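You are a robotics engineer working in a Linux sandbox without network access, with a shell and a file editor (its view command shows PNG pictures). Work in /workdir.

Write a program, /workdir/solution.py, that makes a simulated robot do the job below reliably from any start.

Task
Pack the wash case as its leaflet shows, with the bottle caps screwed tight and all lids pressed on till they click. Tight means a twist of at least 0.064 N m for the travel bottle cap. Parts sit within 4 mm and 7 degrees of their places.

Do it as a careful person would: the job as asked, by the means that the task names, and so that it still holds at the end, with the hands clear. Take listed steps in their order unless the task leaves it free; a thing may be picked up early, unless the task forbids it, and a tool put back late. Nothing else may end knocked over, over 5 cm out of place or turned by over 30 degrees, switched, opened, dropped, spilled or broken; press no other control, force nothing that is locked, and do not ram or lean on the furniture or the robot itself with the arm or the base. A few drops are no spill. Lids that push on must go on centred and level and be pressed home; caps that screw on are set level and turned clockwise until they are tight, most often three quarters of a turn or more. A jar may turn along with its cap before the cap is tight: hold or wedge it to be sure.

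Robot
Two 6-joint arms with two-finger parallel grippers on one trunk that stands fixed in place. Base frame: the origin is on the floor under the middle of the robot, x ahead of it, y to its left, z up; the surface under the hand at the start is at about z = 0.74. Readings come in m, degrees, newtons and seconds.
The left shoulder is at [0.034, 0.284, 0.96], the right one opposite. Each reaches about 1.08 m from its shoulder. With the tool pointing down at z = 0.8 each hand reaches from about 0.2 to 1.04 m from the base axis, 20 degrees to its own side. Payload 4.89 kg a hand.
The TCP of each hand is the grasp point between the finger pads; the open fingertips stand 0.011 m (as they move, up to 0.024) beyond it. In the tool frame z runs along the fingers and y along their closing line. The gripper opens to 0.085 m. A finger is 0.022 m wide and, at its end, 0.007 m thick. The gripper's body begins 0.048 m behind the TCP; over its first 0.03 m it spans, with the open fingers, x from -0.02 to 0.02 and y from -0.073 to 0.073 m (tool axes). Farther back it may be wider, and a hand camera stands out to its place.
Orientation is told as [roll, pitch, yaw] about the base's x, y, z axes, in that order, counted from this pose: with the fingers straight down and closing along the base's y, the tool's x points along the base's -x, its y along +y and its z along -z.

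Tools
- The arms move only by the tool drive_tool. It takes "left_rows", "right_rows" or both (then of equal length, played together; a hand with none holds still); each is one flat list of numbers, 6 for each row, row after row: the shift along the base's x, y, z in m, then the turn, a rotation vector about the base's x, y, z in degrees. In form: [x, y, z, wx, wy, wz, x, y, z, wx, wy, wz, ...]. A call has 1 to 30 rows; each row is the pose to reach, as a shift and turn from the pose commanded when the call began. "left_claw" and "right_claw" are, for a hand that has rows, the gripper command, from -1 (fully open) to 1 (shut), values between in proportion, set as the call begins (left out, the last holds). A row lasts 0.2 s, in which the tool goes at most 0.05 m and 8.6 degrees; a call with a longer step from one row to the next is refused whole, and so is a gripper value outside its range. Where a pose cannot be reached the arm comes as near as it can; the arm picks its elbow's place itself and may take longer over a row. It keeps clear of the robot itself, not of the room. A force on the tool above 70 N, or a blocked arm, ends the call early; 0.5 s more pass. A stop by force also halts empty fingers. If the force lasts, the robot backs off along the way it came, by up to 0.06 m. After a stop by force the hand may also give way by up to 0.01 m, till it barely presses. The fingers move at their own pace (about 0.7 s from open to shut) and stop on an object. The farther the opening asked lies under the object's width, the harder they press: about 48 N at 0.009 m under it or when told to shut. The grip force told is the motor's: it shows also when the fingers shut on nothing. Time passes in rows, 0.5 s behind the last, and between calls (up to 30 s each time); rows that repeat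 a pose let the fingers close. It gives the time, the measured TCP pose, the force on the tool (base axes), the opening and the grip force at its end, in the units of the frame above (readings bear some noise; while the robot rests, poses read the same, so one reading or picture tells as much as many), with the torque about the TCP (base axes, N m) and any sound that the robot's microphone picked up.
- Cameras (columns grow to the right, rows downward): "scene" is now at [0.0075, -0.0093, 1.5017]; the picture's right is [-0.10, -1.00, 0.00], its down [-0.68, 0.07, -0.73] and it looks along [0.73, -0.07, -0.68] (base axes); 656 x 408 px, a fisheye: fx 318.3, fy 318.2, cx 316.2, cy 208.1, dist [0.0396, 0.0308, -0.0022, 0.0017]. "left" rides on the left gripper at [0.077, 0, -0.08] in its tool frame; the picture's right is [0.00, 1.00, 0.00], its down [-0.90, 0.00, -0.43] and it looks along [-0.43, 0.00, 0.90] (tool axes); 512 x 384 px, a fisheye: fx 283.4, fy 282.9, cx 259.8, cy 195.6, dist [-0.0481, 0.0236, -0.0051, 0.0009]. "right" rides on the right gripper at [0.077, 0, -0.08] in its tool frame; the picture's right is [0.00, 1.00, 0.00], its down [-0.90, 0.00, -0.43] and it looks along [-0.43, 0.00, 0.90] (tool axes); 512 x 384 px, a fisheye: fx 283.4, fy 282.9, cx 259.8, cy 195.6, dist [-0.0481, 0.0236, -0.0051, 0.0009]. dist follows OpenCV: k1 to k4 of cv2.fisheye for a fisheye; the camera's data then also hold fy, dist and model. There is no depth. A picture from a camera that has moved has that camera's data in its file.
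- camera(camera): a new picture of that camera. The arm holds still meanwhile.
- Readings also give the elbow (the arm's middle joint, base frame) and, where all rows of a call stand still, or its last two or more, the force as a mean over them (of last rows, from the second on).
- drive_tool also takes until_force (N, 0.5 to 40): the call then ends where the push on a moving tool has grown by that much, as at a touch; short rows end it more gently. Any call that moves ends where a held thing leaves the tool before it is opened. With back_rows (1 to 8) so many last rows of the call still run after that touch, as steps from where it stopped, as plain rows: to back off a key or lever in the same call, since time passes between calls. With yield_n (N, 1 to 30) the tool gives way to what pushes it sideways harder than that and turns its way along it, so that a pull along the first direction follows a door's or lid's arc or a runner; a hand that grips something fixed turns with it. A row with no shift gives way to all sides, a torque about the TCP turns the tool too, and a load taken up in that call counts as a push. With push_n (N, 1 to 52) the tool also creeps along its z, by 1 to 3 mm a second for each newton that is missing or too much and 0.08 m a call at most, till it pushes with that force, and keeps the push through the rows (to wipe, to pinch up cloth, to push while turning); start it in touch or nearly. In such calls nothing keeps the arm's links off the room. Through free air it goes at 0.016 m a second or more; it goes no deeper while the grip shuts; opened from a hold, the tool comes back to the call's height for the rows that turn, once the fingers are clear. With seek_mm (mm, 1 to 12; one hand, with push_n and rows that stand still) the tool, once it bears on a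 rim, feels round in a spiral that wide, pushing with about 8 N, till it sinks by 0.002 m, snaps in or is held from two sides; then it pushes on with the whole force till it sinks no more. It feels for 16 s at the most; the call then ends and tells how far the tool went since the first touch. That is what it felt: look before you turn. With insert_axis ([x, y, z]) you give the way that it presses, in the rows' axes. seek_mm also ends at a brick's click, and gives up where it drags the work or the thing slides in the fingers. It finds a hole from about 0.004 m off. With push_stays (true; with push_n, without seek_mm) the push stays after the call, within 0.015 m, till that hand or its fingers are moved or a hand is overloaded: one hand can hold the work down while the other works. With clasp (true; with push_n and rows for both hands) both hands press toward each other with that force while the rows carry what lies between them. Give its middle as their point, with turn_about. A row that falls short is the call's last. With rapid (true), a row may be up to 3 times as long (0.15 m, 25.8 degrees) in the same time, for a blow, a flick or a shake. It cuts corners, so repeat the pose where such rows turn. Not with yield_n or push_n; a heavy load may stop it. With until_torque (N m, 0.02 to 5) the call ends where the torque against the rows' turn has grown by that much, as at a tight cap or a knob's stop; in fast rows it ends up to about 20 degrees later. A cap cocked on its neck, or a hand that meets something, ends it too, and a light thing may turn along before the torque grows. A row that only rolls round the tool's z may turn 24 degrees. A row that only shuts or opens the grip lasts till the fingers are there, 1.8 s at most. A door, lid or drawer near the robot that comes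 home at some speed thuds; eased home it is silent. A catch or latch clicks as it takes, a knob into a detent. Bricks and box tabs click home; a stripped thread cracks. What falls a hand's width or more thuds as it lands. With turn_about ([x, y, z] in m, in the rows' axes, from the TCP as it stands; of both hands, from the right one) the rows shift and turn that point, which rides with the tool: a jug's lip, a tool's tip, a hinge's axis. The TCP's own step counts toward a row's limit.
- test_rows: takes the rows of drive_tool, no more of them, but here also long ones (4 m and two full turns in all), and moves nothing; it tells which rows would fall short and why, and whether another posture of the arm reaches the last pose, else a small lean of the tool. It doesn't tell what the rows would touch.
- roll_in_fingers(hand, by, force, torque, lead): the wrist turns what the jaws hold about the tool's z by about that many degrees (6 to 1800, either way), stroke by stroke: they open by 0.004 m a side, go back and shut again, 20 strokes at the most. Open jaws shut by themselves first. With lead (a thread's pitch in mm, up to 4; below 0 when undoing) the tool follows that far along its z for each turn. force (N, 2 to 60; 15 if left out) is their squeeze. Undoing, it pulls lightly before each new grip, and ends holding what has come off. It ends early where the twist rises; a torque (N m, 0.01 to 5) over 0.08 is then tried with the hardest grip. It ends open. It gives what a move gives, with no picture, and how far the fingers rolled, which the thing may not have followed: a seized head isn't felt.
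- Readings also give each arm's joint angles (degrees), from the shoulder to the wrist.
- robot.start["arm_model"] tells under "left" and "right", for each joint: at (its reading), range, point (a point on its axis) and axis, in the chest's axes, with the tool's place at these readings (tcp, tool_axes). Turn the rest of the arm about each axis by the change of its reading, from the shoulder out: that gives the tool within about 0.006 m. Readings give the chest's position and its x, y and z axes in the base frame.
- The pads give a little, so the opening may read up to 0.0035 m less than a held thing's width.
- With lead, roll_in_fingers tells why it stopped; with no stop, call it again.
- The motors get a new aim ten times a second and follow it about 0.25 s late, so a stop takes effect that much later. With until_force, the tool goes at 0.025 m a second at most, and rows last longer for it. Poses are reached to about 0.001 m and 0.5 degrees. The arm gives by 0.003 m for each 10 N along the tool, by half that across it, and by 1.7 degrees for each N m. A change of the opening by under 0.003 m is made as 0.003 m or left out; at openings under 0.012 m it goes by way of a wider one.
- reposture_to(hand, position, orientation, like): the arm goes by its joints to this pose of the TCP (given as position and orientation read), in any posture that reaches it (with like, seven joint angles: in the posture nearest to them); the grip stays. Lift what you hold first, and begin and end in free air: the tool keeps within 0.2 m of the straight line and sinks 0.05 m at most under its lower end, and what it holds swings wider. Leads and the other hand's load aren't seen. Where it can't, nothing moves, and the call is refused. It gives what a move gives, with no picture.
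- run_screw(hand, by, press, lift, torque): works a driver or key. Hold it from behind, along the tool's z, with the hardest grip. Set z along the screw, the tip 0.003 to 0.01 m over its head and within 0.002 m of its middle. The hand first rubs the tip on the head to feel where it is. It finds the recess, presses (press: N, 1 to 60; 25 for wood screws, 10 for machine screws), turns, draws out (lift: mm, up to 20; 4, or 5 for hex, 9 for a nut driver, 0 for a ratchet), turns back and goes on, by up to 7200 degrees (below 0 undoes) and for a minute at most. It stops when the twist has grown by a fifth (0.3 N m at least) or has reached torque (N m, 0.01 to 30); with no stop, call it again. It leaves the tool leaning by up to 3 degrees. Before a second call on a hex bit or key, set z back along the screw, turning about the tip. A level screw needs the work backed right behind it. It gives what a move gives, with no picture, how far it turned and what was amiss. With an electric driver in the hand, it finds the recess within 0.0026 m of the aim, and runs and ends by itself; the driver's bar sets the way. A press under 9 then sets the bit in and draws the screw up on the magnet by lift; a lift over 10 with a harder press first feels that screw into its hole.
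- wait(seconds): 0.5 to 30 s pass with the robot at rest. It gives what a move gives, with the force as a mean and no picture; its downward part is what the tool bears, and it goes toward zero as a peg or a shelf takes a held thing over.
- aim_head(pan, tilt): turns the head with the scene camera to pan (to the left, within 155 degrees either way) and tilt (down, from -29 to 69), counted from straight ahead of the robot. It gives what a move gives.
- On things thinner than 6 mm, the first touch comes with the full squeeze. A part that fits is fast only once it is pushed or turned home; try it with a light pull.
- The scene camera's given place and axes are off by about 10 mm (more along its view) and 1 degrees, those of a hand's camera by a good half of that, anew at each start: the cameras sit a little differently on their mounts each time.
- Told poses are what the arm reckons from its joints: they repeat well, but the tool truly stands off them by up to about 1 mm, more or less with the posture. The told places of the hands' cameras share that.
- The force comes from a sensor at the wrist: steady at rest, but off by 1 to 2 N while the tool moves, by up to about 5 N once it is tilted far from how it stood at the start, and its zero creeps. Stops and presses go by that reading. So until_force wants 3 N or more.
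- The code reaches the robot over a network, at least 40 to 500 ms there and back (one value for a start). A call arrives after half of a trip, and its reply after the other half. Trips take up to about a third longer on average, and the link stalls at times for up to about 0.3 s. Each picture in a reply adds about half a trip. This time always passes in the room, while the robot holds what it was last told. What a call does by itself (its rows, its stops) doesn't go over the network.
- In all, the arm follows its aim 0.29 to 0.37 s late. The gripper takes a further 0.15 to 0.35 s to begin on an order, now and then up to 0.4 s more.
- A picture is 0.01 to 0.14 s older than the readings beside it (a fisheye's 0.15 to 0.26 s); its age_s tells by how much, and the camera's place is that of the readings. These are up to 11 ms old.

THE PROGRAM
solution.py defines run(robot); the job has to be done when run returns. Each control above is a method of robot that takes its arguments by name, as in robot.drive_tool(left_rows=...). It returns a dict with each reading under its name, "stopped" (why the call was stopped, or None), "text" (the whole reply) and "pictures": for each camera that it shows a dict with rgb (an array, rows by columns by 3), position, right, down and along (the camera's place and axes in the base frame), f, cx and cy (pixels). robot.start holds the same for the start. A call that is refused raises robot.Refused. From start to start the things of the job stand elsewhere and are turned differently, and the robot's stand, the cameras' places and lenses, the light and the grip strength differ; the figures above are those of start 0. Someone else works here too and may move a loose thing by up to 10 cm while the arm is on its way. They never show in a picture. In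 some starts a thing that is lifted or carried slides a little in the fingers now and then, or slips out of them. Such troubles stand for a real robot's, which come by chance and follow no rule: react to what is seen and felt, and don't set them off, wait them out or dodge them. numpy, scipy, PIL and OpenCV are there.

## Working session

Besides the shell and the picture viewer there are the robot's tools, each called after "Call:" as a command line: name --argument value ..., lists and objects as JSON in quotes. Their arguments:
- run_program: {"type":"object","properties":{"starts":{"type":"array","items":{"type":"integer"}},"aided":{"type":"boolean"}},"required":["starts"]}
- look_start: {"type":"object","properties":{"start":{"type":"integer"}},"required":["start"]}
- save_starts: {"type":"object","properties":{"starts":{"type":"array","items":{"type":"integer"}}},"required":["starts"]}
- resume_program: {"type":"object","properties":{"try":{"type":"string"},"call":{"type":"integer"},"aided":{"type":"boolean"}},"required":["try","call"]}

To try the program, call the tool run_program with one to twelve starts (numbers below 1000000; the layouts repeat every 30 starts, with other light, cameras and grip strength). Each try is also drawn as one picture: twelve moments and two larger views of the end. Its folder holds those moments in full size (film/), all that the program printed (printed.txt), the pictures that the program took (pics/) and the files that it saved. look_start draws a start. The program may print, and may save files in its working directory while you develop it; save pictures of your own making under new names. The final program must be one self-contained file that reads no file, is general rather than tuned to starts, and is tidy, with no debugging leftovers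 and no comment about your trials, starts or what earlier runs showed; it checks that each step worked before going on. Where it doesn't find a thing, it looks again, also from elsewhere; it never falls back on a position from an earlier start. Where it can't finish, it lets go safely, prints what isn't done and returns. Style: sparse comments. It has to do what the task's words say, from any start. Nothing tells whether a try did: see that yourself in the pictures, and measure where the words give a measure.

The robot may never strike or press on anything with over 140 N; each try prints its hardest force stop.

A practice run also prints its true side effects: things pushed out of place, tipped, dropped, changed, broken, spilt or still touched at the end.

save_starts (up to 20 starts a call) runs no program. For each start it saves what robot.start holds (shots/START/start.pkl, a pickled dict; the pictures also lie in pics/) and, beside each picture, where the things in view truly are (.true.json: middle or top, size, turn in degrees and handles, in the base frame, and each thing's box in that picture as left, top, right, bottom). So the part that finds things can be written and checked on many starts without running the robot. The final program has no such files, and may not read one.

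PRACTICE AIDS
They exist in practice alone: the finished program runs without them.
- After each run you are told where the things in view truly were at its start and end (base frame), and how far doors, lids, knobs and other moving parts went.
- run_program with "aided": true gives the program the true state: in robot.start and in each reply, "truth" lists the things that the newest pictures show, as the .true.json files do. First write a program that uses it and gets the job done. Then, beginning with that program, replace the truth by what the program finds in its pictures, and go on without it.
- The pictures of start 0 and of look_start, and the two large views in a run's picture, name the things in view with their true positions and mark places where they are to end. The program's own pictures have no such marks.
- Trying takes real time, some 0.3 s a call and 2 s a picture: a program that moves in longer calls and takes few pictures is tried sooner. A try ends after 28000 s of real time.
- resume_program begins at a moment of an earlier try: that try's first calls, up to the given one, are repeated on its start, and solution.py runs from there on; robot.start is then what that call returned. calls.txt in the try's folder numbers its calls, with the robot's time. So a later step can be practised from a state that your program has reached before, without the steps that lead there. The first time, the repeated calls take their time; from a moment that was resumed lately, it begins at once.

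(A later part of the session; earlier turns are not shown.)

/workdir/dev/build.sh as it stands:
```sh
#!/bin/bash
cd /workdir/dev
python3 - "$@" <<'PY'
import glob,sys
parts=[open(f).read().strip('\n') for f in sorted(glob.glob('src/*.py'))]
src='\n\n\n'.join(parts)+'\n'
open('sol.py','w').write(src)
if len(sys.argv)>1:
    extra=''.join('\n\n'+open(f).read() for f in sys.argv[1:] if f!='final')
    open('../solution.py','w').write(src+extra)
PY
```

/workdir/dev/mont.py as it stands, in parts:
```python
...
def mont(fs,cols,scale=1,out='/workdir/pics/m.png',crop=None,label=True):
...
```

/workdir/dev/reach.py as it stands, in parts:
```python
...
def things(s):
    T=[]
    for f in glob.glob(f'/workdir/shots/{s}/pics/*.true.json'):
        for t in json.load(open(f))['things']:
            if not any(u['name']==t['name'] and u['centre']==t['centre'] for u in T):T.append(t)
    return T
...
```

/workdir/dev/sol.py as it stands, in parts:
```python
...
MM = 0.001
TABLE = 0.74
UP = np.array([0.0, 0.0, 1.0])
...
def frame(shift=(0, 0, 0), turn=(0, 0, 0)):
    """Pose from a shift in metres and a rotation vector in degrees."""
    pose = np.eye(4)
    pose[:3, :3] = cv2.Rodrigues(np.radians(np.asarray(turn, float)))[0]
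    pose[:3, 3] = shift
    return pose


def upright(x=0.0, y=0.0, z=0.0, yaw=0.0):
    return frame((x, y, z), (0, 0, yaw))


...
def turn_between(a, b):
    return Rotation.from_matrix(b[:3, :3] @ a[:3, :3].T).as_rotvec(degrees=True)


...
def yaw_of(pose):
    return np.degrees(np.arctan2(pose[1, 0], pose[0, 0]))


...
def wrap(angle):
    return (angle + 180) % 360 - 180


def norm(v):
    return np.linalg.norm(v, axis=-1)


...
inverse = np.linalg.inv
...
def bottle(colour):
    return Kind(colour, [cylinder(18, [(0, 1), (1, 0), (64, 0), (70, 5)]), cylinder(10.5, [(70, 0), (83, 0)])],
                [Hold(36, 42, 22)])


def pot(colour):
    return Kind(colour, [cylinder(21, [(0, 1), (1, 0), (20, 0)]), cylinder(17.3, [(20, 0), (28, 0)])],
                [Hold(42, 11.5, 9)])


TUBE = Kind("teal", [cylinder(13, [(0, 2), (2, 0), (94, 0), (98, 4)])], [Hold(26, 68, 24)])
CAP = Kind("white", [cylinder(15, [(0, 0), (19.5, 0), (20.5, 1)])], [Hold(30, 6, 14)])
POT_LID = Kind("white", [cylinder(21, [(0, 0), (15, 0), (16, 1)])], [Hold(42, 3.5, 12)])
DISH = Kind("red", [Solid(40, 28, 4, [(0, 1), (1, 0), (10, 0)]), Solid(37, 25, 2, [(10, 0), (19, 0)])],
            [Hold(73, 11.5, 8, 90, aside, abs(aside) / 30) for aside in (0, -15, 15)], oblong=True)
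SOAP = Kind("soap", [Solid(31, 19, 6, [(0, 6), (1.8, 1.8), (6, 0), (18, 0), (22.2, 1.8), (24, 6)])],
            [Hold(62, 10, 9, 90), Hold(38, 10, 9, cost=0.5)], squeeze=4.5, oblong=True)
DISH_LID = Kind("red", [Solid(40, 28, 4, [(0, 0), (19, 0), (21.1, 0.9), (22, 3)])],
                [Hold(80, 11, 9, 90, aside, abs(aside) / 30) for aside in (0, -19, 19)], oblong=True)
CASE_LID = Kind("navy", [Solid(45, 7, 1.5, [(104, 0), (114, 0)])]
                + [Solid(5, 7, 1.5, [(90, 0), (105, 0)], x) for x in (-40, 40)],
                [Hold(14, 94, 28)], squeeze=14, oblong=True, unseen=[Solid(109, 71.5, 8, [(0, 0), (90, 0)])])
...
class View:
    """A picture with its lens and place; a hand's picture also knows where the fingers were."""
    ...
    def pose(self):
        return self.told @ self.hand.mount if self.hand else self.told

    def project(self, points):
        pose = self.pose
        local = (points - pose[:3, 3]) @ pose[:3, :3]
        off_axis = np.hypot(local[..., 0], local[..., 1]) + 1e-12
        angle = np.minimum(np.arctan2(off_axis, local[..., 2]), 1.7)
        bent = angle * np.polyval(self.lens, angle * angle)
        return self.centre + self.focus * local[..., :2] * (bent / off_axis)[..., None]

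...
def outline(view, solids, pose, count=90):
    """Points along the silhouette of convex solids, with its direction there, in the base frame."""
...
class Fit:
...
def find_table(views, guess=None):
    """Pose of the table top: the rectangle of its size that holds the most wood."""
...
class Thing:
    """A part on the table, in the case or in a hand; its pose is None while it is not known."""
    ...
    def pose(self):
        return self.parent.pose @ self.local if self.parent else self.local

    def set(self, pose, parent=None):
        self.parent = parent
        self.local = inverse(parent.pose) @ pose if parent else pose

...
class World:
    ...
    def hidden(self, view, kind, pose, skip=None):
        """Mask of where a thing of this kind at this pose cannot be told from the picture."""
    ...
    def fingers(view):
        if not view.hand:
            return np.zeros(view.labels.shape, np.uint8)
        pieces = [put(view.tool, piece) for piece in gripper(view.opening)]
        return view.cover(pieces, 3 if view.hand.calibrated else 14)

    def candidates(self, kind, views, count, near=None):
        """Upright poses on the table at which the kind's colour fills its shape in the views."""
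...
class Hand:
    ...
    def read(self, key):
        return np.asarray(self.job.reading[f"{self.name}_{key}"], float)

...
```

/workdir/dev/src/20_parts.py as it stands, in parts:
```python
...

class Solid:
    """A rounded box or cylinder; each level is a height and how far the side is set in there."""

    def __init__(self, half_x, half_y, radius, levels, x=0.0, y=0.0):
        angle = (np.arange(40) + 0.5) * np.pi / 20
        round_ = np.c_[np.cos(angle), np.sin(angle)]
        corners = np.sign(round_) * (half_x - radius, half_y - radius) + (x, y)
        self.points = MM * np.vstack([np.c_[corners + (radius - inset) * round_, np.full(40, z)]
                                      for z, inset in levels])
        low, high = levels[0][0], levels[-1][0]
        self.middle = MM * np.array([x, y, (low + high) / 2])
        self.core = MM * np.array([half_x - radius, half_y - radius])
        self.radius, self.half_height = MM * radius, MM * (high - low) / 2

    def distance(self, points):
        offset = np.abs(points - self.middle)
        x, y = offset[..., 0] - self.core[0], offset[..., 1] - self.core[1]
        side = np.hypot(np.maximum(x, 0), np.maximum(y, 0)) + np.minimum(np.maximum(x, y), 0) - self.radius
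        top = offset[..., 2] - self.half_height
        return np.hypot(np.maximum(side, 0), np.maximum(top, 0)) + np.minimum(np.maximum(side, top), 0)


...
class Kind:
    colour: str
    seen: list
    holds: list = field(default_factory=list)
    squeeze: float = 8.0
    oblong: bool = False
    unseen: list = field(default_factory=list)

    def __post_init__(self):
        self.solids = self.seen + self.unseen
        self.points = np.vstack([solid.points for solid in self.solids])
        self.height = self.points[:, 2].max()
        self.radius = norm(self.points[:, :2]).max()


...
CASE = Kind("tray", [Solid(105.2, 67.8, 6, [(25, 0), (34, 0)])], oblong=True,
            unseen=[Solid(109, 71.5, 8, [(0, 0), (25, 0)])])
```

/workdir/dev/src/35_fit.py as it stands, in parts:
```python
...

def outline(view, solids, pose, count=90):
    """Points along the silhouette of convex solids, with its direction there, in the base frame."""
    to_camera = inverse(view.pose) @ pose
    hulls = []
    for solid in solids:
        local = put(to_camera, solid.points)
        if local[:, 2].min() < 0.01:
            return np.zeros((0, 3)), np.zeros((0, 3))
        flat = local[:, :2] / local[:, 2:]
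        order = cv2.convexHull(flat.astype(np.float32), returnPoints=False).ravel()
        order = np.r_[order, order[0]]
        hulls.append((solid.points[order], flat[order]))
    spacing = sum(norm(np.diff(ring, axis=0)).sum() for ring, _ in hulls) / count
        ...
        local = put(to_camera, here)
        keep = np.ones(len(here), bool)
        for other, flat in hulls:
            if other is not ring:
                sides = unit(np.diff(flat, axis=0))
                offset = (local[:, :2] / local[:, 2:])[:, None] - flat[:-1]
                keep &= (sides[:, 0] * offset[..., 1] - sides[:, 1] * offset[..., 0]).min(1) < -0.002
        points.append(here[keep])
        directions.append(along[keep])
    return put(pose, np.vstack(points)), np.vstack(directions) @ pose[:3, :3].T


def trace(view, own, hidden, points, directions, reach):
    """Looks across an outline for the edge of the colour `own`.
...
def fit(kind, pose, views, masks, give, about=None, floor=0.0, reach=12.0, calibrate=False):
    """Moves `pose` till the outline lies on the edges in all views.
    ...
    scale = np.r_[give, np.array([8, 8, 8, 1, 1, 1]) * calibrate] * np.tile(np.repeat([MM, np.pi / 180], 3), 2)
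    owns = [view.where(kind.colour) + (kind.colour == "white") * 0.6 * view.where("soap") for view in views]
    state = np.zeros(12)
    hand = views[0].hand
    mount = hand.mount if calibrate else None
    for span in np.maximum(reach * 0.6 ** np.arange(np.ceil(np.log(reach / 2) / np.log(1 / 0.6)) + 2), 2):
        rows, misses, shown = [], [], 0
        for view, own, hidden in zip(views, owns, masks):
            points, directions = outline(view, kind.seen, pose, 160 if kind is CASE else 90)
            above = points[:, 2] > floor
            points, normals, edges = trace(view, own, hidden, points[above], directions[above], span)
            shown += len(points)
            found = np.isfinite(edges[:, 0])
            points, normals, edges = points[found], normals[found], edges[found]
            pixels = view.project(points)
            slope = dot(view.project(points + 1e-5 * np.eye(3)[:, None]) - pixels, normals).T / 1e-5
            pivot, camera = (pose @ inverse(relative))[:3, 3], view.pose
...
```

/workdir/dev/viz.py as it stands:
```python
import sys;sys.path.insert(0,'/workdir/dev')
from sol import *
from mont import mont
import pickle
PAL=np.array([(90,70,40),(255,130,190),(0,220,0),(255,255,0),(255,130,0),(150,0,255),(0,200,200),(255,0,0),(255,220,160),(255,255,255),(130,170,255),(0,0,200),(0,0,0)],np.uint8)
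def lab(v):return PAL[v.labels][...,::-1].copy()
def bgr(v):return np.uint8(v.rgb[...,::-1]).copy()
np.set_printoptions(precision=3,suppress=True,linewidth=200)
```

```bash
cd /workdir/dev; cat > data.py <<'E'
from viz import *
import glob
class H:
    def __init__(s,name):s.name=name;s.side=1 if name=='left' else -1;s.mount=np.eye(4);s.calibrated=False
def load(n):
    f=sorted(glob.glob(f'/workdir/runs/*_start{n}/survey.pkl'))[-1]
    d=pickle.load(open(f,'rb'));hands={k:H(k) for k in('left','right')};views=[]
    truth={}
    for v in d['views']:
        h=hands[v['hand']];h.pose=v['tool'];h.opening=v['opening']
        w=View(v['pic'],h);w.tag=v['tag'];views.append(w)
        for t in v['truth']:truth[(t['name'],tuple(t['centre']))]=t
    return d,hands,views,list(truth.values())
def draw(img,view,kind,pose,col=(0,255,0),s=2):
    p,_=outline(view,kind.seen,pose,200)
    for x,y in view.project(p):cv2.circle(img,(int(round((x+.5)*s-.5)),int(round((y+.5)*s-.5))),0,col,-1)
def big(v,s=2):return cv2.resize(bgr(v),None,fx=s,fy=s,interpolation=cv2.INTER_CUBIC)
E
cat mont.py; cat > t2.py <<'E'
from data import *
d,hands,views,truth=load(0)
cv2.imwrite('../pics/m.png',np.vstack([np.hstack([bgr(v) for v in views[i:i+3]]) for i in (0,3,6,9)]))
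E
python3 t2.py
```

```text
import sys,cv2,numpy as np
def mont(fs,cols,scale=1,out='/workdir/pics/m.png',crop=None,label=True):
    ims=[cv2.imread(f) if isinstance(f,str) else f for f in fs]
    if crop: ims=[i[crop[1]:crop[3],crop[0]:crop[2]] for i in ims]
    ims=[cv2.resize(i,None,fx=scale,fy=scale,interpolation=cv2.INTER_CUBIC if scale>=1 else cv2.INTER_AREA) for i in ims]
    h=max(i.shape[0] for i in ims);w=max(i.shape[1] for i in ims)
    W=np.zeros((h*-(-len(ims)//cols),w*cols,3),np.uint8)
    for k,i in enumerate(ims):
        if label and isinstance(fs[k],str): cv2.putText(i,fs[k].split('/')[-1][:-4],(4,i.shape[0]-6),0,.5,(0,255,255),1)
        W[k//cols*h:k//cols*h+i.shape[0],k%cols*w:k%cols*w+i.shape[1]]=i
    cv2.imwrite(out,W)
if __name__=='__main__': mont(sys.argv[4:],int(sys.argv[2]),float(sys.argv[3]),'/workdir/pics/'+sys.argv[1]+'.png')
```

View /workdir/pics/m.png

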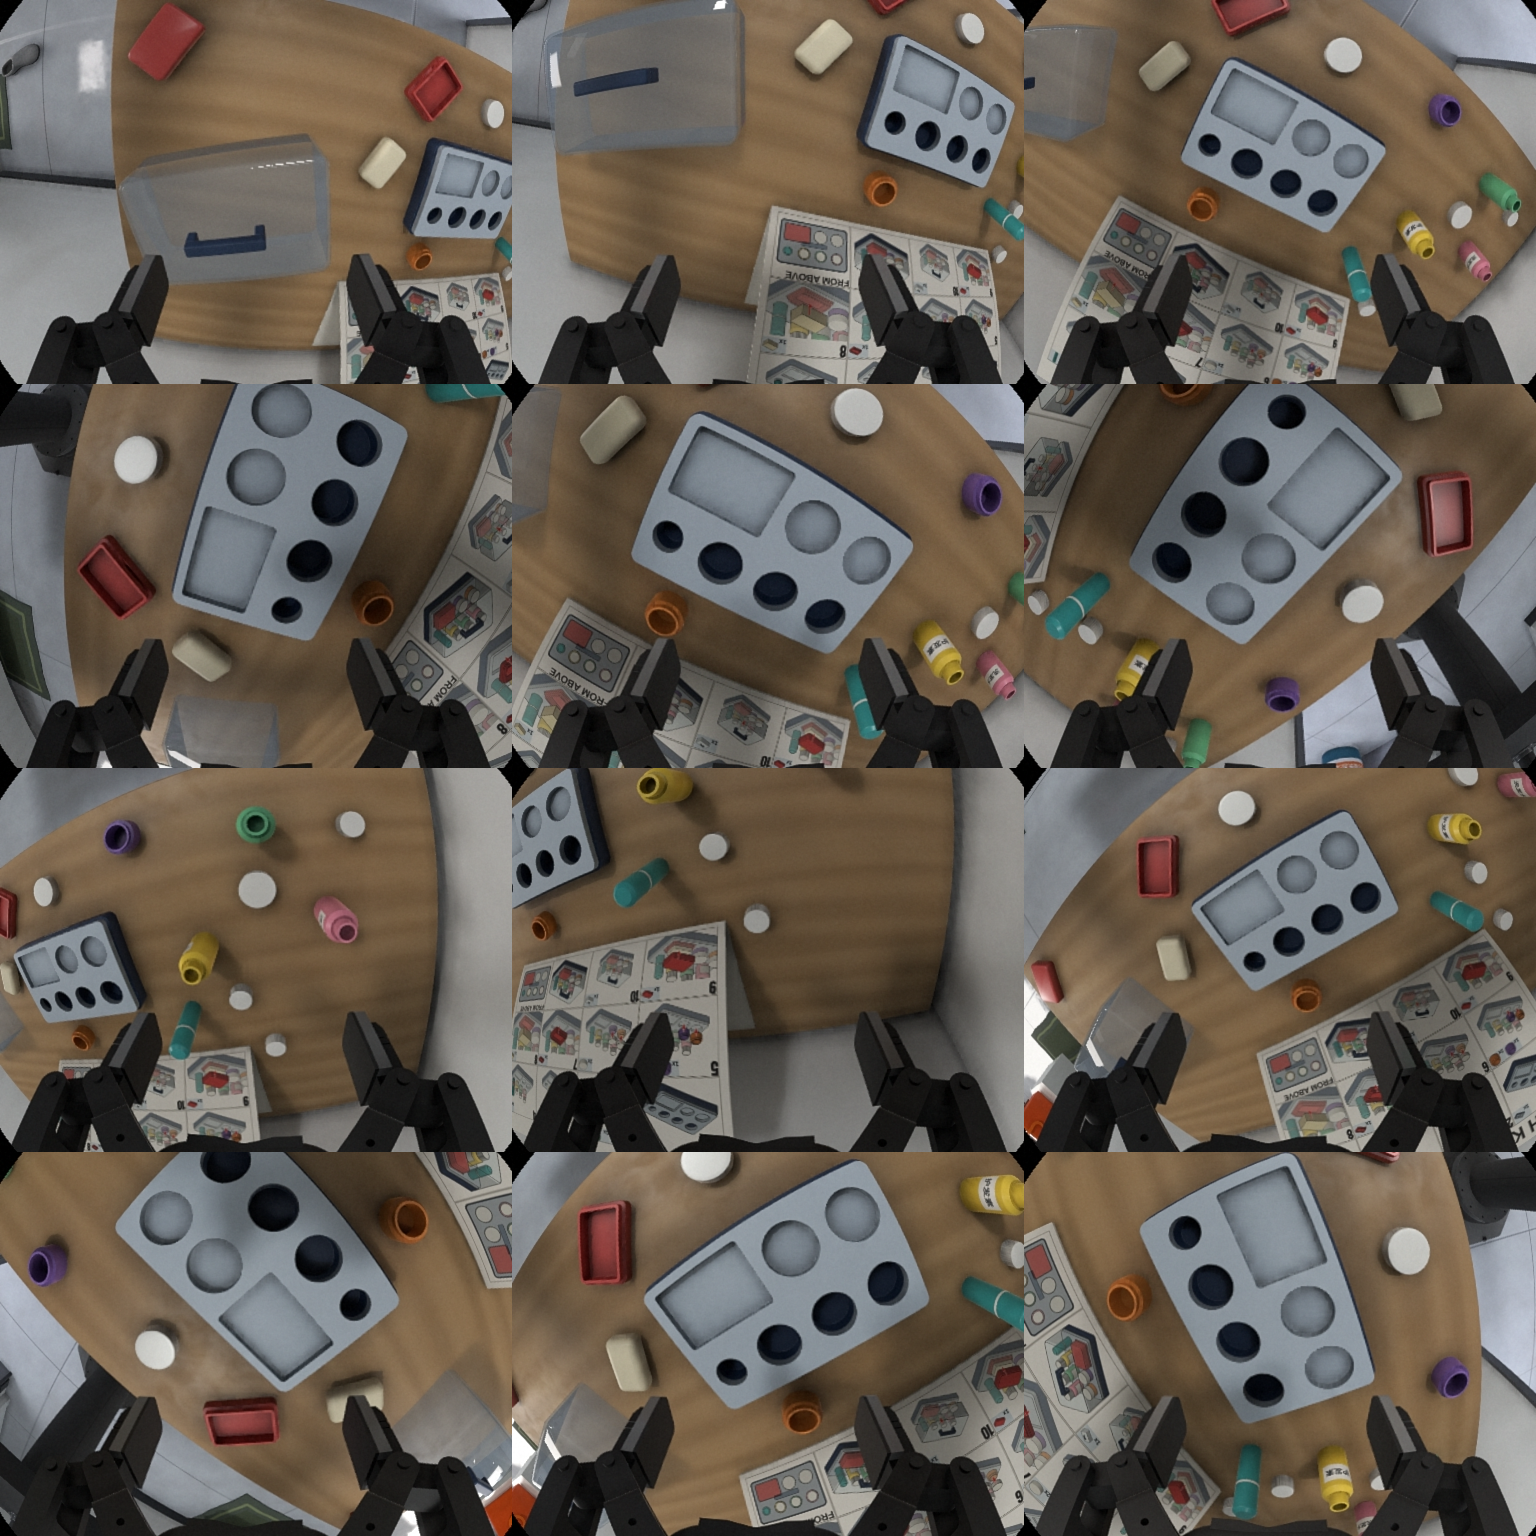

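```bash
cd /workdir/dev; python3 - <<'E'
import re
p='src/20_parts.py';s=open(p).read()
s=s.replace("""    unseen: list = field(default_factory=list)

""","""    unseen: list = field(default_factory=list)
    holes: list = field(default_factory=list)

""")
s=s.replace("""            unseen=[Solid(109, 71.5, 8, [(0, 0), (25, 0)])])""","""            unseen=[Solid(109, 71.5, 8, [(0, 0), (25, 0)])],
            holes=[(-74.2, 32.3, 18.7), (-22.1, 32.3, 18.7), (30.1, 32.3, 18.7), (79.4, 32.3, 13.7)])""")
open(p,'w').write(s)
p='src/35_fit.py';s=open(p).read()
s=s.replace('''def outline(view, solids, pose, count=90):
    """Points along the silhouette of convex solids, with its direction there, in the base frame."""
    to_camera = inverse(view.pose) @ pose
    hulls = []
    for solid in solids:''','''def outline(view, kind, pose, count=90):
    """Points along a thing's silhouette, with its direction there, in the base frame."""
    to_camera = inverse(view.pose) @ pose
    hulls = []
    for solid in kind.seen:''')
s=s.replace('''        directions.append(along[keep])
''','''        directions.append(along[keep])
    for x, y, radius in kind.holes:
        points.append(np.c_[MM * ((x, y) + radius * CIRCLE), np.full(len(CIRCLE), kind.height)])
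        directions.append(np.c_[CIRCLE[:, ::-1] * (-1, 1), np.zeros(len(CIRCLE))])
''')
s=s.replace("outline(view, kind.seen, pose,","outline(view, kind, pose,")
open(p,'w').write(s)
p='src/20_parts.py';s=open(p).read()
s=s.replace('''class Solid:''','''CIRCLE = np.array([(np.cos(angle), np.sin(angle)) for angle in (np.arange(40) + 0.5) * np.pi / 20])


class Solid:''')
s=s.replace('''        angle = (np.arange(40) + 0.5) * np.pi / 20
        round_ = np.c_[np.cos(angle), np.sin(angle)]
''','').replace('round_','CIRCLE')
open(p,'w').write(s)
E
sed -i 's/outline(view,kind.seen,pose,200)/outline(view,kind,pose,200)/' data.py
./build.sh; cat > t3.py <<'E'
from data import *
import time,sys
FLAT=lambda xy,yaw:np.array([xy,xy,1e-3,1e-3,1e-3,yaw])
def calib(n,show=False):
    d,hands,views,truth=load(n)
    w=World([]);w.table=d['table'];t=[t for t in truth if t['name']=='wash case'][0]
    for name,h in hands.items():
        t0=time.time()
        V=[v for v in views if v.hand is h and v.tag!='survey']
        M=[w.fingers(v) for v in V]
        c=w.candidates(CASE,V[:1],1,d['case'][:3,3])[0]
        fs=[fit(CASE,c@upright(yaw=a),V[:1],M[:1],[15,15,6,1,1,6],reach=10) for a in(0,180)]
        f=max(fs,key=lambda f:f.matched)
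        p=upright(*f.pose[:2,3],TABLE,yaw_of(f.pose))
        f=fit(CASE,p,V,M,FLAT(15,4),reach=24,calibrate=True)
        h.calibrated=True;M=[w.fingers(v) for v in V]
        f=fit(CASE,f.pose,V,M,FLAT(15,4),reach=3,calibrate=True)
        singles=[fit(CASE,f.pose,[v],[m],[5,5,5,1,1,2],reach=3) for v,m in zip(V,M)]
        if show: print(n,name,[x.matched for x in fs],f.matched,f.shown,'err',(f.pose[:2,3]-t['centre'][:2])/MM,round(wrap(yaw_of(f.pose)-t['yaw']),2),'mount',h.mount[:3,3]/MM,turn_between(np.eye(4),h.mount),'single',np.array([norm(s.pose[:3,3]-f.pose[:3,3])/MM for s in singles]).round(2),round(time.time()-t0,2))
        h.case=f.pose
    return d,hands,views,truth,w
if __name__=='__main__':
  for n in [0,1,2,3,4,5,6,7,8,9,10,14]:
    d,hands,views,truth,w=calib(n,True)
    if n==0:
        ims=[]
        for v in views[3:5]+views[9:11]:
            im=big(v);draw(im,v,CASE,v.hand.case);ims.append(im)
        mont(ims,2,.8)
E
python3 t3.py
```

```text
0 left [160, 320] 1174 1230 err [-1.571  0.367] 1.01 mount [ 4.145  0.467 -7.726] [-0.398  0.321 -0.67 ] single [0.23 0.08 0.37 0.14] 0.22
0 right [160, 318] 1152 1244 err [-0.031  0.274] -0.52 mount [ 1.956 -5.188 -7.111] [-0.563  0.008  0.481] single [0.51 0.1  0.25 0.15] 0.21
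1 left [160, 315] 1183 1222 err [-0.767 -0.125] 0.72 mount [-1.815  3.349 -3.669] [-0.194  0.647 -0.109] single [0.58 0.22 0.22 0.19] 0.21
1 right [160, 320] 1134 1218 err [0.14  0.691] 0.53 mount [5.411 1.567 2.403] [0.108 0.015 0.   ] single [0.08 0.28 0.21 0.19] 0.21
2 left [320, 160] 1231 1258 err [0.02  0.544] 0.48 mount [ 2.556 -0.45  -0.552] [-0.483 -0.074 -0.79 ] single [0.29 0.22 0.28 0.18] 0.22
2 right [320, 160] 1199 1229 err [-0.242  1.929] 0.59 mount [-2.705 -0.252 -5.711] [-0.3    0.02  -0.277] single [0.15 0.19 0.29 0.37] 0.22
3 left [159, 319] 1139 1214 err [ 0.21  -0.208] -0.35 mount [5.848 3.373 8.672] [-0.094 -0.151  0.141] single [0.37 0.18 0.1  0.09] 0.21
3 right [160, 320] 1177 1235 err [-0.232 -0.005] -0.54 mount [ 2.894 -3.363 -1.688] [ 0.093 -0.587  0.578] single [0.08 0.27 0.31 0.2 ] 0.21
4 left [159, 319] 1200 1227 err [-0.534  0.583] 1.84 mount [-5.673  7.758 -4.539] [ 0.66   1.184 -1.088] single [0.17 0.34 0.43 0.09] 0.21
4 right [160, 320] 1195 1250 err [0.427 0.299] -0.05 mount [ 2.939 -1.349 -8.491] [-0.037 -0.209  0.615] single [0.39 0.28 0.42 0.39] 0.21
5 left [160, 318] 1221 1245 err [-1.743  0.326] 0.46 mount [-1.187 -8.292  8.532] [-0.387  0.185 -0.351] single [0.28 0.2  0.33 0.24] 0.21
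5 right [160, 320] 1217 1239 err [0.29  1.622] 0.32 mount [ 1.993 -0.29  -2.938] [-0.31   0.439 -0.553] single [0.34 0.37 0.18 0.18] 0.21
6 left [160, 312] 1118 1209 err [-0.176  0.279] -0.23 mount [-0.797 -3.063  7.991] [-0.21  -0.138  0.277] single [0.29 0.24 0.2  0.28] 0.21
6 right [160, 318] 1161 1227 err [0.69  0.656] 0.15 mount [ 5.651 -3.22   1.833] [-0.514  0.297 -0.524] single [0.22 0.45 0.09 0.34] 0.21
7 left [160, 314] 1131 1214 err [0.273 0.856] 0.61 mount [-6.87   1.416 -4.106] [-0.369  0.478  0.003] single [0.64 0.16 0.32 0.15] 0.21
7 right [160, 316] 1164 1223 err [0.134 1.107] -0.34 mount [ 7.761  1.883 -1.817] [0.125 0.44  0.444] single [0.74 0.32 0.18 0.27] 0.21
8 left [320, 160] 1208 1244 err [-0.011 -0.418] 1.53 mount [-3.834 -1.433 -1.097] [-0.989  0.572 -1.33 ] single [0.26 0.02 0.29 0.12] 0.22
8 right [320, 160] 1211 1225 err [ 0.265 -0.788] -0.45 mount [ 3.462 -0.026  1.272] [-0.09  -0.231  0.441] single [0.1  0.16 0.23 0.21] 0.21
9 left [160, 320] 1232 1244 err [ 0.364 -0.015] -0.16 mount [-1.384  2.903 -5.217] [-0.343  0.191 -0.481] single [0.12 0.26 0.18 0.04] 0.21
9 right [160, 320] 1239 1251 err [-1.746 -0.377] 0.27 mount [-2.133 -0.44  -2.169] [ 0.383  0.244 -0.218] single [0.33 0.02 0.2  0.21] 0.21
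10 left [311, 151] 1166 1213 err [-0.662 -0.139] -0.05 mount [3.151 0.999 6.211] [-0.404 -0.426 -0.043] single [0.24 0.19 0.17 0.17] 0.21
10 right [307, 147] 1138 1153 err [0.551 0.61 ] -0.17 mount [4.237 4.221 7.516] [ 0.264 -0.482  0.176] single [0.1  0.21 0.25 0.35] 0.21
14 left [160, 317] 1042 1210 err [-1.63   0.059] 0.09 mount [1.906 1.518 4.909] [-0.13   0.279  0.335] single [0.19 0.34 0.35 0.12] 0.21
14 right [156, 304] 1068 1259 err [-0.117  0.267] 0.64 mount [  3.565  -5.167 -13.508] [ 0.166  0.935 -0.524] single [0.11 0.13 0.08 0.08] 0.21
```

```bash
cd /workdir/dev; python3 - <<'E'
s=open('t3.py').read()
s=s.replace("""        h.calibrated=True;M=[w.fingers(v) for v in V]
        f=fit(CASE,f.pose,V,M,FLAT(15,4),reach=3,calibrate=True)""","""        h.calibrated=True;V=[v for v in views if v.hand is h];M=[w.fingers(v) for v in V]
        f=fit(CASE,f.pose,V,M,FLAT(15,4),reach=8,calibrate=True)""")
open('t3.py','w').write(s)
E
python3 t3.py
```

```text
0 left [160, 320] 1669 1747 err [-1.321 -0.066] -0.27 mount [ 4.505  0.519 -7.681] [-0.407 -0.062  0.536] single [4.61 1.72 0.22 0.12 0.37 0.24] 0.25
0 right [160, 318] 1707 1852 err [-0.114  0.423] -0.16 mount [ 1.826 -5.231 -7.098] [-0.571  0.114  0.138] single [3.41 1.74 0.53 0.15 0.24 0.16] 0.25
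1 left [160, 315] 1667 1722 err [-0.762 -0.178] 0.45 mount [-1.774  3.353 -3.65 ] [-0.19   0.571  0.149] single [4.09 1.61 0.59 0.24 0.2  0.21] 0.25
1 right [160, 320] 1678 1833 err [0.149 0.657] 0.55 mount [6.13  1.752 2.51 ] [ 0.157 -0.152 -0.069] single [3.01 1.1  0.31 0.28 0.22 0.26] 0.25
2 left [320, 160] 1560 1638 err [0.01 0.51] 0.2 mount [ 2.643 -0.484 -0.564] [-0.494 -0.161 -0.528] single [2.06 0.89 0.28 0.22 0.27 0.19] 0.25
2 right [320, 160] 1591 1675 err [-0.212  1.876] 0.22 mount [-1.403 -0.122 -5.582] [-0.263 -0.367 -0.03 ] single [0.54 0.79 0.58 0.27 0.2  0.5 ] 0.25
3 left [159, 319] 1520 1645 err [ 0.184 -0.22 ] -0.04 mount [5.458 3.449 8.699] [-0.066  0.023 -0.12 ] single [1.64 4.64 0.34 0.17 0.13 0.07] 0.24
3 right [160, 320] 1737 1851 err [-0.268 -0.039] -0.02 mount [ 3.21  -3.275 -1.613] [ 0.121 -0.55   0.061] single [0.39 1.37 0.25 0.28 0.28 0.22] 0.25
4 left [159, 319] 1712 1752 err [-0.569  0.351] 0.38 mount [-4.961  6.643 -4.791] [0.409 0.641 0.261] single [2.97 0.5  0.64 0.28 0.4  0.11] 0.25
4 right [160, 320] 1734 1840 err [0.428 0.326] 0.32 mount [ 2.99  -1.254 -8.47 ] [-0.011 -0.138  0.262] single [2.92 1.44 0.39 0.28 0.43 0.39] 0.25
5 left [160, 318] 1735 1781 err [-1.733  0.331] -0.05 mount [-1.104 -8.272  8.522] [-0.38   0.054  0.14 ] single [0.48 0.17 0.28 0.19 0.32 0.26] 0.25
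5 right [160, 320] 1620 1697 err [0.304 1.634] -0.13 mount [ 2.883 -0.396 -2.867] [-0.336  0.122 -0.174] single [1.22 1.07 0.51 0.44 0.1  0.08] 0.25
6 left [160, 312] 1574 1691 err [-0.166  0.281] -0.27 mount [-0.935 -3.219  7.994] [-0.247 -0.116  0.328] single [3.06 0.55 0.3  0.2  0.17 0.3 ] 0.25
6 right [160, 318] 1689 1821 err [0.744 0.678] -0.17 mount [ 6.161 -3.052  1.88 ] [-0.478  0.096 -0.238] single [1.69 0.84 0.31 0.43 0.09 0.34] 0.26
7 left [160, 314] 1637 1743 err [0.566 0.919] -0.31 mount [-6.627  1.262 -4.15 ] [-0.384  0.201  0.853] single [5.25 1.51 0.57 0.14 0.41 0.09] 0.25
7 right [160, 316] 1686 1826 err [0.139 1.105] -0.35 mount [ 8.404  1.693 -1.697] [0.088 0.284 0.407] single [3.51 1.15 0.96 0.44 0.12 0.23] 0.25
8 left [320, 160] 1703 1766 err [ 0.057 -0.537] 0.04 mount [-3.147 -1.131 -1.155] [-0.898  0.05   0.07 ] single [1.3  1.67 0.36 0.15 0.15 0.22] 0.26
8 right [320, 160] 1704 1772 err [ 0.258 -0.753] -0.04 mount [ 3.833 -0.208  1.332] [-0.124 -0.217  0.008] single [0.91 0.41 0.3  0.26 0.25 0.17] 0.25
9 left [160, 320] 1772 1794 err [ 0.36  -0.014] -0.19 mount [-1.421  3.171 -5.175] [-0.278  0.189 -0.441] single [0.59 1.15 0.19 0.29 0.15 0.06] 0.25
9 right [160, 320] 1766 1824 err [-1.706 -0.398] -0.17 mount [-0.817 -0.266 -2.03 ] [ 0.435 -0.164  0.1  ] single [0.65 1.12 0.81 0.12 0.2  0.21] 0.25
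10 left [311, 151] 1582 1658 err [-0.623 -0.21 ] 0.12 mount [2.906 0.709 6.179] [-0.476 -0.323 -0.191] single [1.31 0.72 0.38 0.14 0.21 0.13] 0.25
10 right [307, 147] 1657 1743 err [0.618 0.522] 0.06 mount [4.487 3.936 7.528] [ 0.199 -0.483 -0.076] single [0.56 0.64 0.25 0.25 0.3  0.27] 0.25
14 left [160, 317] 1326 1500 err [-1.632  0.087] -0.12 mount [1.843 1.596 4.914] [-0.114  0.24   0.544] single [2.33 0.7  0.2  0.33 0.36 0.11] 0.25
14 right [156, 304] 1643 1898 err [-0.161  0.295] -0.13 mount [  4.887  -4.763 -13.332] [0.251 0.478 0.11 ] single [2.12 0.35 0.43 0.22 0.1  0.17] 0.26
```

View /workdir/pics/m.png

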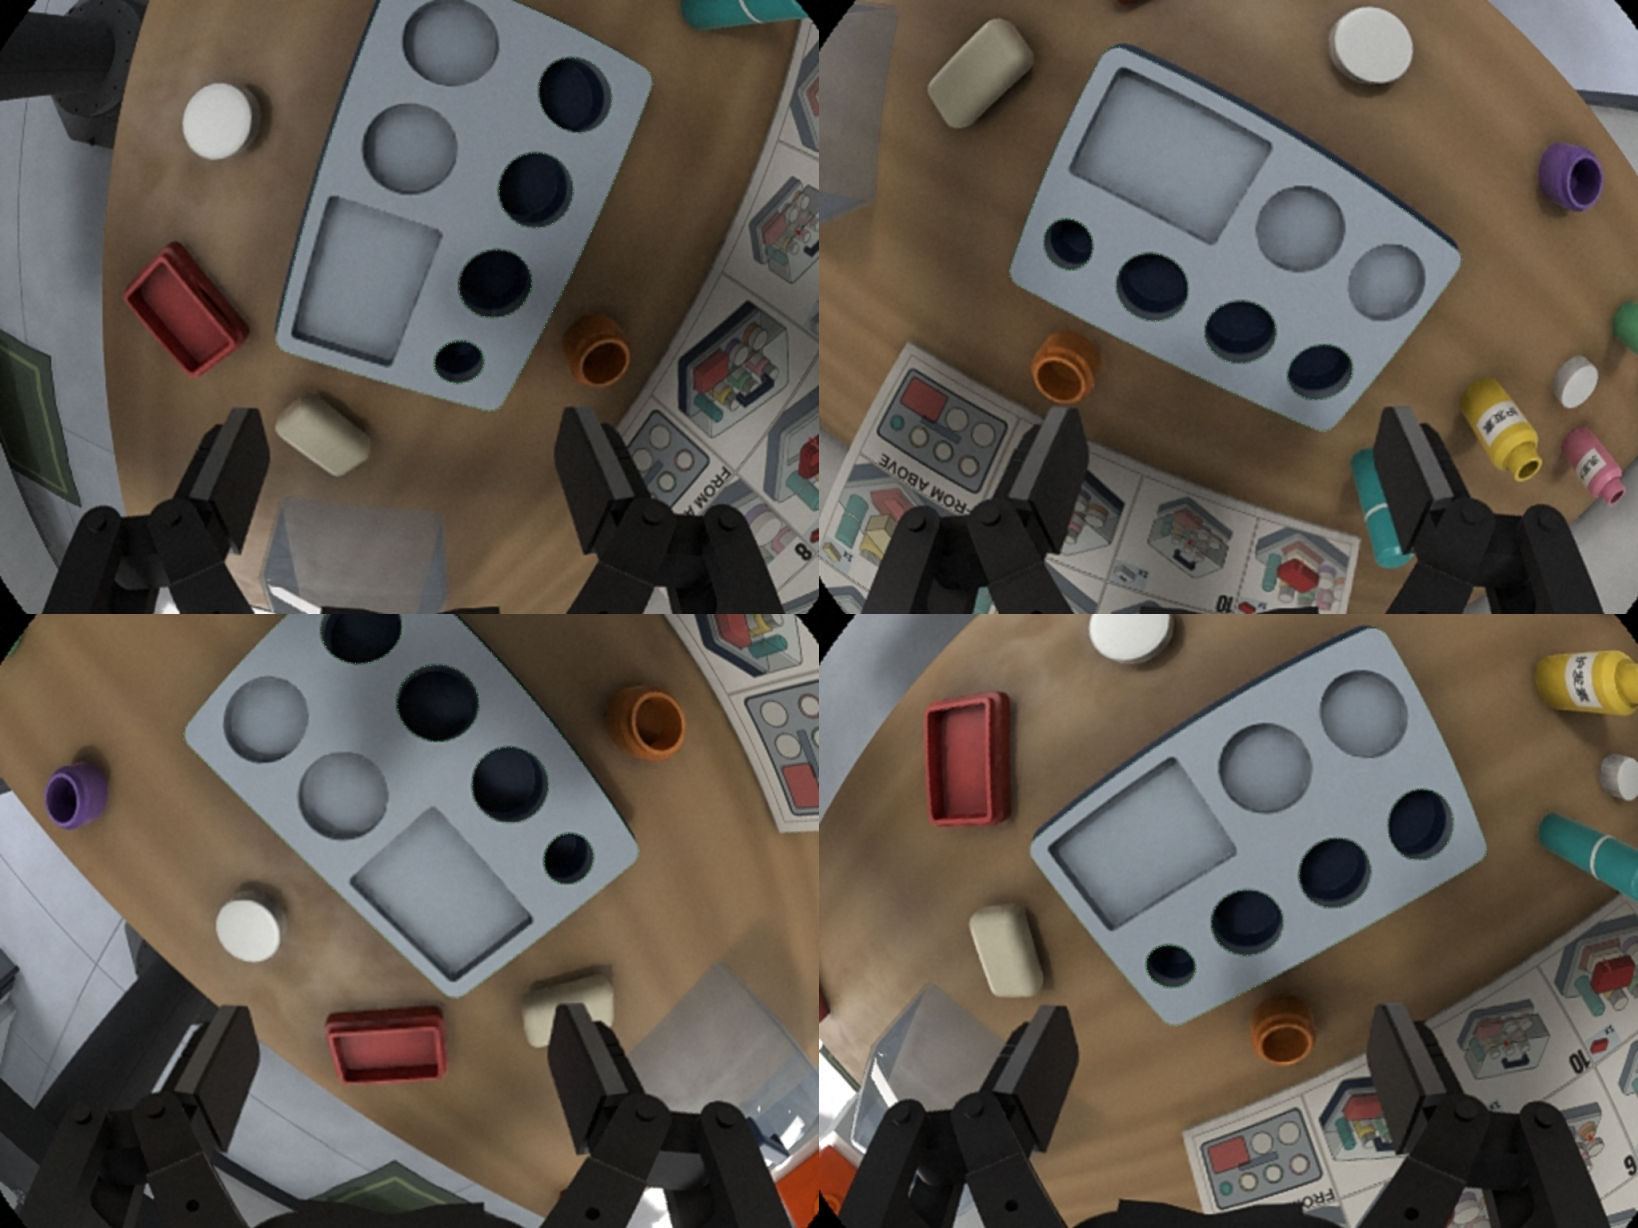

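```bash
cd /workdir/dev; cat > t4.py <<'E'
from t3 import *
NAMES={'wash case lid':CASE_LID,'shampoo bottle':bottle('pink'),'shower gel bottle':bottle('green'),'conditioner bottle':bottle('yellow'),'toothbrush tube':TUBE,'day cream pot':pot('orange'),'night cream pot':pot('purple'),'travel soap dish':DISH,'soap dish lid':DISH_LID,'guest soap':SOAP,'cream pot lid':POT_LID,'travel bottle cap':CAP}
def good_views(views,p,count=4):
    def q(v):
        px=v.project(p);return norm(v.pose[:3,3]-p)*(1+(norm(px-v.centre)/260)**2) if (abs(px-(256,192))<(256,192)).all() else 9
    return [v for v in sorted(views,key=q)[:count] if q(v)<9]
def locate(w,kind,p,views):
    V=good_views(views,p[:3,3]+UP*kind.seen[0].middle[2])
    if not V:return Fit(p,0,0)
    return fit(kind,p,V,[w.hidden(v,kind,p) for v in V],FLAT(6,8*kind.oblong+1e-3),reach=7)
if __name__=='__main__':
  for n in map(int,sys.argv[1:]):
    d,hands,views,truth,w=calib(n)
    w.table=find_table(views,w.table);print(n,'table',w.table[:2,3],yaw_of(w.table),d['table'][:2,3])
    c=Thing('case',CASE);c.set(hands['left'].case);w.things.append(c)
    S=[v for v in views if v.tag!='calib']
    t0=time.time()
    for name,kind in NAMES.items():
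        T=[t for t in truth if t['name']==name]
        F=[locate(w,kind,p,views) for p in w.candidates(kind,S,len(T)+3)]
        F.sort(key=lambda f:-f.matched/(f.shown+10))
        s=''
        for i,f in enumerate(F):
            t=min(T,key=lambda t:norm(f.pose[:2,3]-t['centre'][:2]));e=norm(f.pose[:2,3]-t['centre'][:2])/MM
            s+=f" {f.matched}/{f.shown}={f.share:.2f}"+(f"[{e:.1f}"+(f",{wrap(2*(yaw_of(f.pose)-t['yaw']))/2:.1f}"if kind.oblong else '')+"]" if e<15 else '')
            if i<len(T):
                x=Thing(name,kind);x.set(f.pose);w.things.append(x)
                if e>4:s+='!!!'
        print('  ',name[:12],s)
    print(time.time()-t0)
E
python3 t4.py 0 1 14
```

```text
0 table [0.874 0.008] 0.0 [ 0.846 -0.014]
   wash case li  76/113=0.67[6.3,-0.3]!!! 33/101=0.33
   shampoo bott  128/145=0.88[1.0] 128/145=0.88[1.0] 127/145=0.88[1.1]
   shower gel b  150/160=0.94[0.3] 149/160=0.93[0.3] 149/160=0.93[0.3]
   conditioner   159/216=0.74[0.5] 138/226=0.61[1.9] 32/217=0.15[13.4] 16/210=0.08
   toothbrush t  261/290=0.90[1.1]
   day cream po  165/195=0.85[0.4] 21/191=0.11[15.0] 11/195=0.06 10/191=0.05
   night cream   165/206=0.80[2.3] 93/206=0.45[4.5] 32/211=0.15[7.4]
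   travel soap   140/181=0.77[0.6,-0.5] 73/93=0.78 10/34=0.29 9/169=0.05
   soap dish li  116/173=0.67[1.9,0.0] 18/62=0.29
   guest soap  236/338=0.70[0.5,-0.8] 28/117=0.24 39/279=0.14 34/296=0.11
   cream pot li  194/209=0.93[0.9] 314/360=0.87[1.6] 43/187=0.23 60/270=0.22 45/210=0.21
   travel bottl  186/190=0.98[1.1] 257/270=0.95[0.8] 144/149=0.97[1.4] 54/180=0.30 64/270=0.24 46/215=0.21
2.805140256881714
1 table [0.876 0.008] 0.2000000000000001 [ 0.858 -0.002]
   wash case li  54/120=0.45[4.7,-0.0]!!! 19/123=0.15
   shampoo bott  126/134=0.94[2.0] 125/134=0.93[2.1] 124/134=0.93[1.5]
   shower gel b  136/168=0.81[0.3] 134/168=0.80[0.3]
   conditioner   98/128=0.77[1.2] 98/130=0.75[0.7]
   toothbrush t  173/216=0.80[0.9]
   day cream po  146/175=0.83[2.0] 144/175=0.82[1.8] 79/181=0.44[4.2] 23/178=0.13
   night cream   176/206=0.85[1.4] 53/203=0.26[7.6] 17/209=0.08 13/207=0.06
   travel soap   81/94=0.86!!! 114/167=0.68[0.7,-0.2] 10/64=0.16 16/110=0.15
   soap dish li  156/338=0.46!!! 24/200=0.12
   guest soap  237/317=0.75[1.3,-0.4] 85/308=0.28
   cream pot li  216/251=0.86[0.5] 248/299=0.83[1.6] 41/197=0.21 41/218=0.19 52/294=0.18
   travel bottl  198/212=0.93[0.3] 188/205=0.92[0.9] 70/312=0.22!!! 39/189=0.21 60/309=0.19 38/212=0.18
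2.6685848236083984
14 table [0.974 0.108] 0.3 [0.96  0.118]
   wash case li  91/163=0.56[6.3,0.1]!!! 44/123=0.36 33/170=0.19
   shampoo bott  130/169=0.77[0.9] 91/212=0.43[1.2] 29/107=0.27 19/159=0.12
   shower gel b  178/244=0.73[1.8] 171/246=0.70[0.9] 161/243=0.66[1.2] 6/246=0.02
   conditioner   63/92=0.68[1.2] 56/89=0.63[2.5] 57/96=0.59[0.5] 31/51=0.61[3.0]
   toothbrush t  184/248=0.74[1.3] 184/249=0.74[1.2] 19/112=0.17 6/69=0.09
   day cream po  116/152=0.76[0.5] 105/153=0.69[1.2] 85/147=0.58[3.3] 13/118=0.11
   night cream   98/103=0.95[1.9] 97/103=0.94[2.0] 96/103=0.93[1.9] 95/103=0.92[2.0]
   travel soap   82/103=0.80!!! 129/188=0.69[0.7,0.1] 0/1=0.00
   soap dish li  120/357=0.34!!!
   guest soap  178/239=0.74[1.0,0.0] 30/191=0.16 19/218=0.09 13/167=0.08
   cream pot li  313/360=0.87[1.5] 189/217=0.87[0.7] 68/326=0.21 68/328=0.21 70/360=0.19
   travel bottl  261/270=0.97[1.3] 98/270=0.36!!! 78/301=0.26!!! 81/324=0.25 67/323=0.21 59/360=0.16
2.887025833129883
```

```bash
cd /workdir/dev; cat > t5.py <<'E'
from t4 import *
def crop(v,kind,p,s=5,size=300,col=(0,255,0),lab_=False):
    c=v.project(p[:3,3]+UP*(kind.seen[0].middle[2]+kind.height)/2*.9);M=np.array([[s,0,size/2-s*c[0]],[0,s,size/2-s*c[1]]])
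    im=cv2.warpAffine(lab(v) if lab_ else np.uint8(np.clip(bgr(v)*1.4,0,255)),M,(size,size),flags=cv2.INTER_CUBIC)
    q,_=outline(v,kind,p,70)
    for x,y in (v.project(q)-c)*s+size/2:cv2.circle(im,(int(round(x)),int(round(y))),1,col,-1)
    return im
if __name__=='__main__':
  best={}
  for n in (0,3,4,5,6,8):
    d,hands,views,truth,w=calib(n)
    for t in truth:
        if t['name'] not in NAMES:continue
        k=NAMES[t['name']];p=upright(*t['centre'][:2],TABLE,t['yaw'])
        for v in good_views(views,p[:3,3]+UP*.02,3):
            f=fit(k,p,[v],[w.fingers(v)],FLAT(3,2),reach=4)
            if f.shown>(60 if k.colour not in('pink','green','yellow','navy') else 50):best.setdefault(t['name'],[]).append((norm(v.pose[:3,3]-p[:3,3]),crop(v,k,f.pose,{'red':3,'navy':2.2,'teal':2.8,'white':4.5,'soap':3.5,'orange':4.5}.get(k.colour,3.2))))
  ims=[]
  for k in('wash case lid','conditioner bottle','toothbrush tube','day cream pot','travel soap dish','soap dish lid','guest soap','cream pot lid'):
    ims+=[x[1] for x in sorted(best[k],key=lambda x:x[0])[:5:2]]
  mont(ims,6)
E
python3 t5.py
```

```text
Traceback (most recent call last):
  File "/workdir/dev/t5.py", line 20, in <module>
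    ims+=[x[1] for x in sorted(best[k],key=lambda x:x[0])[:5:2]]
                               ~~~~^^^
KeyError: 'day cream pot'
```

View /workdir/pics/m.png

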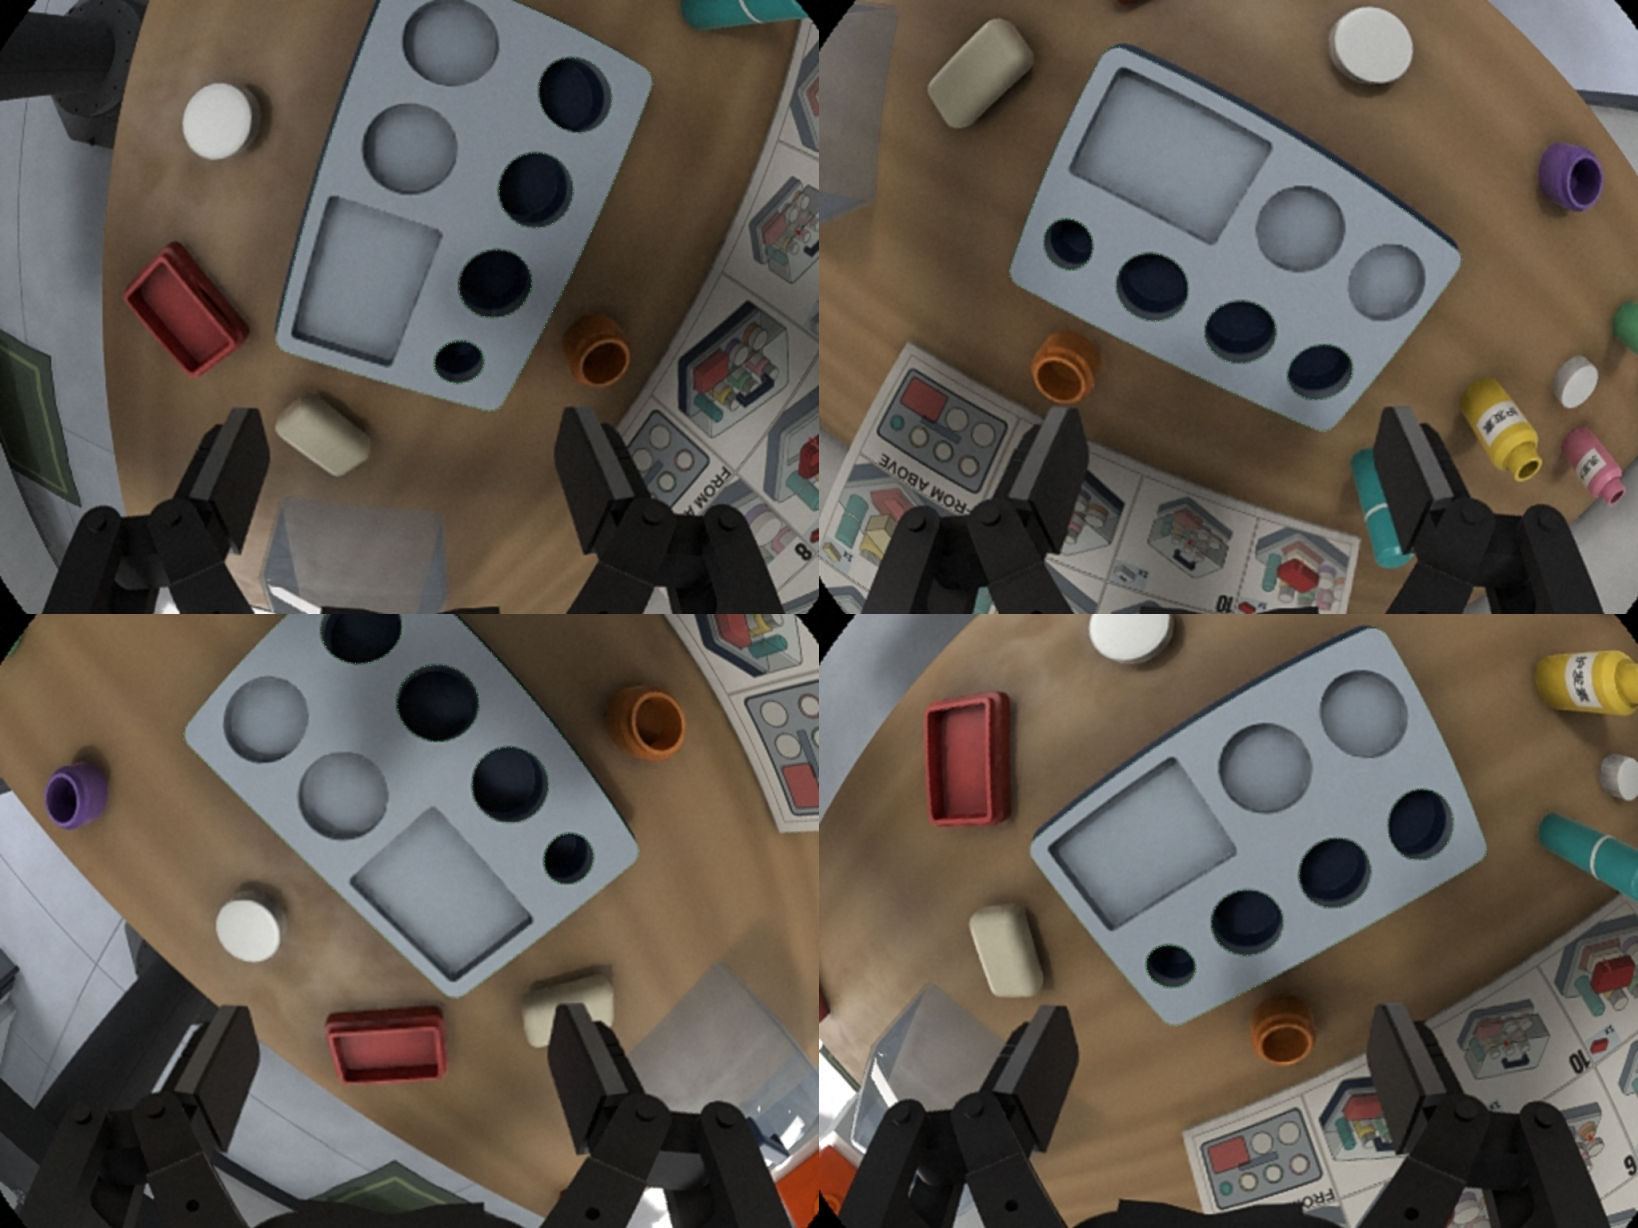

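```bash
cd /workdir/dev; sed -i "s/if f.shown>(60 if k.colour not in('pink','green','yellow','navy') else 50):/if f.shown>40:/" t5.py; python3 t5.py && echo ok
```

```text
ok
```

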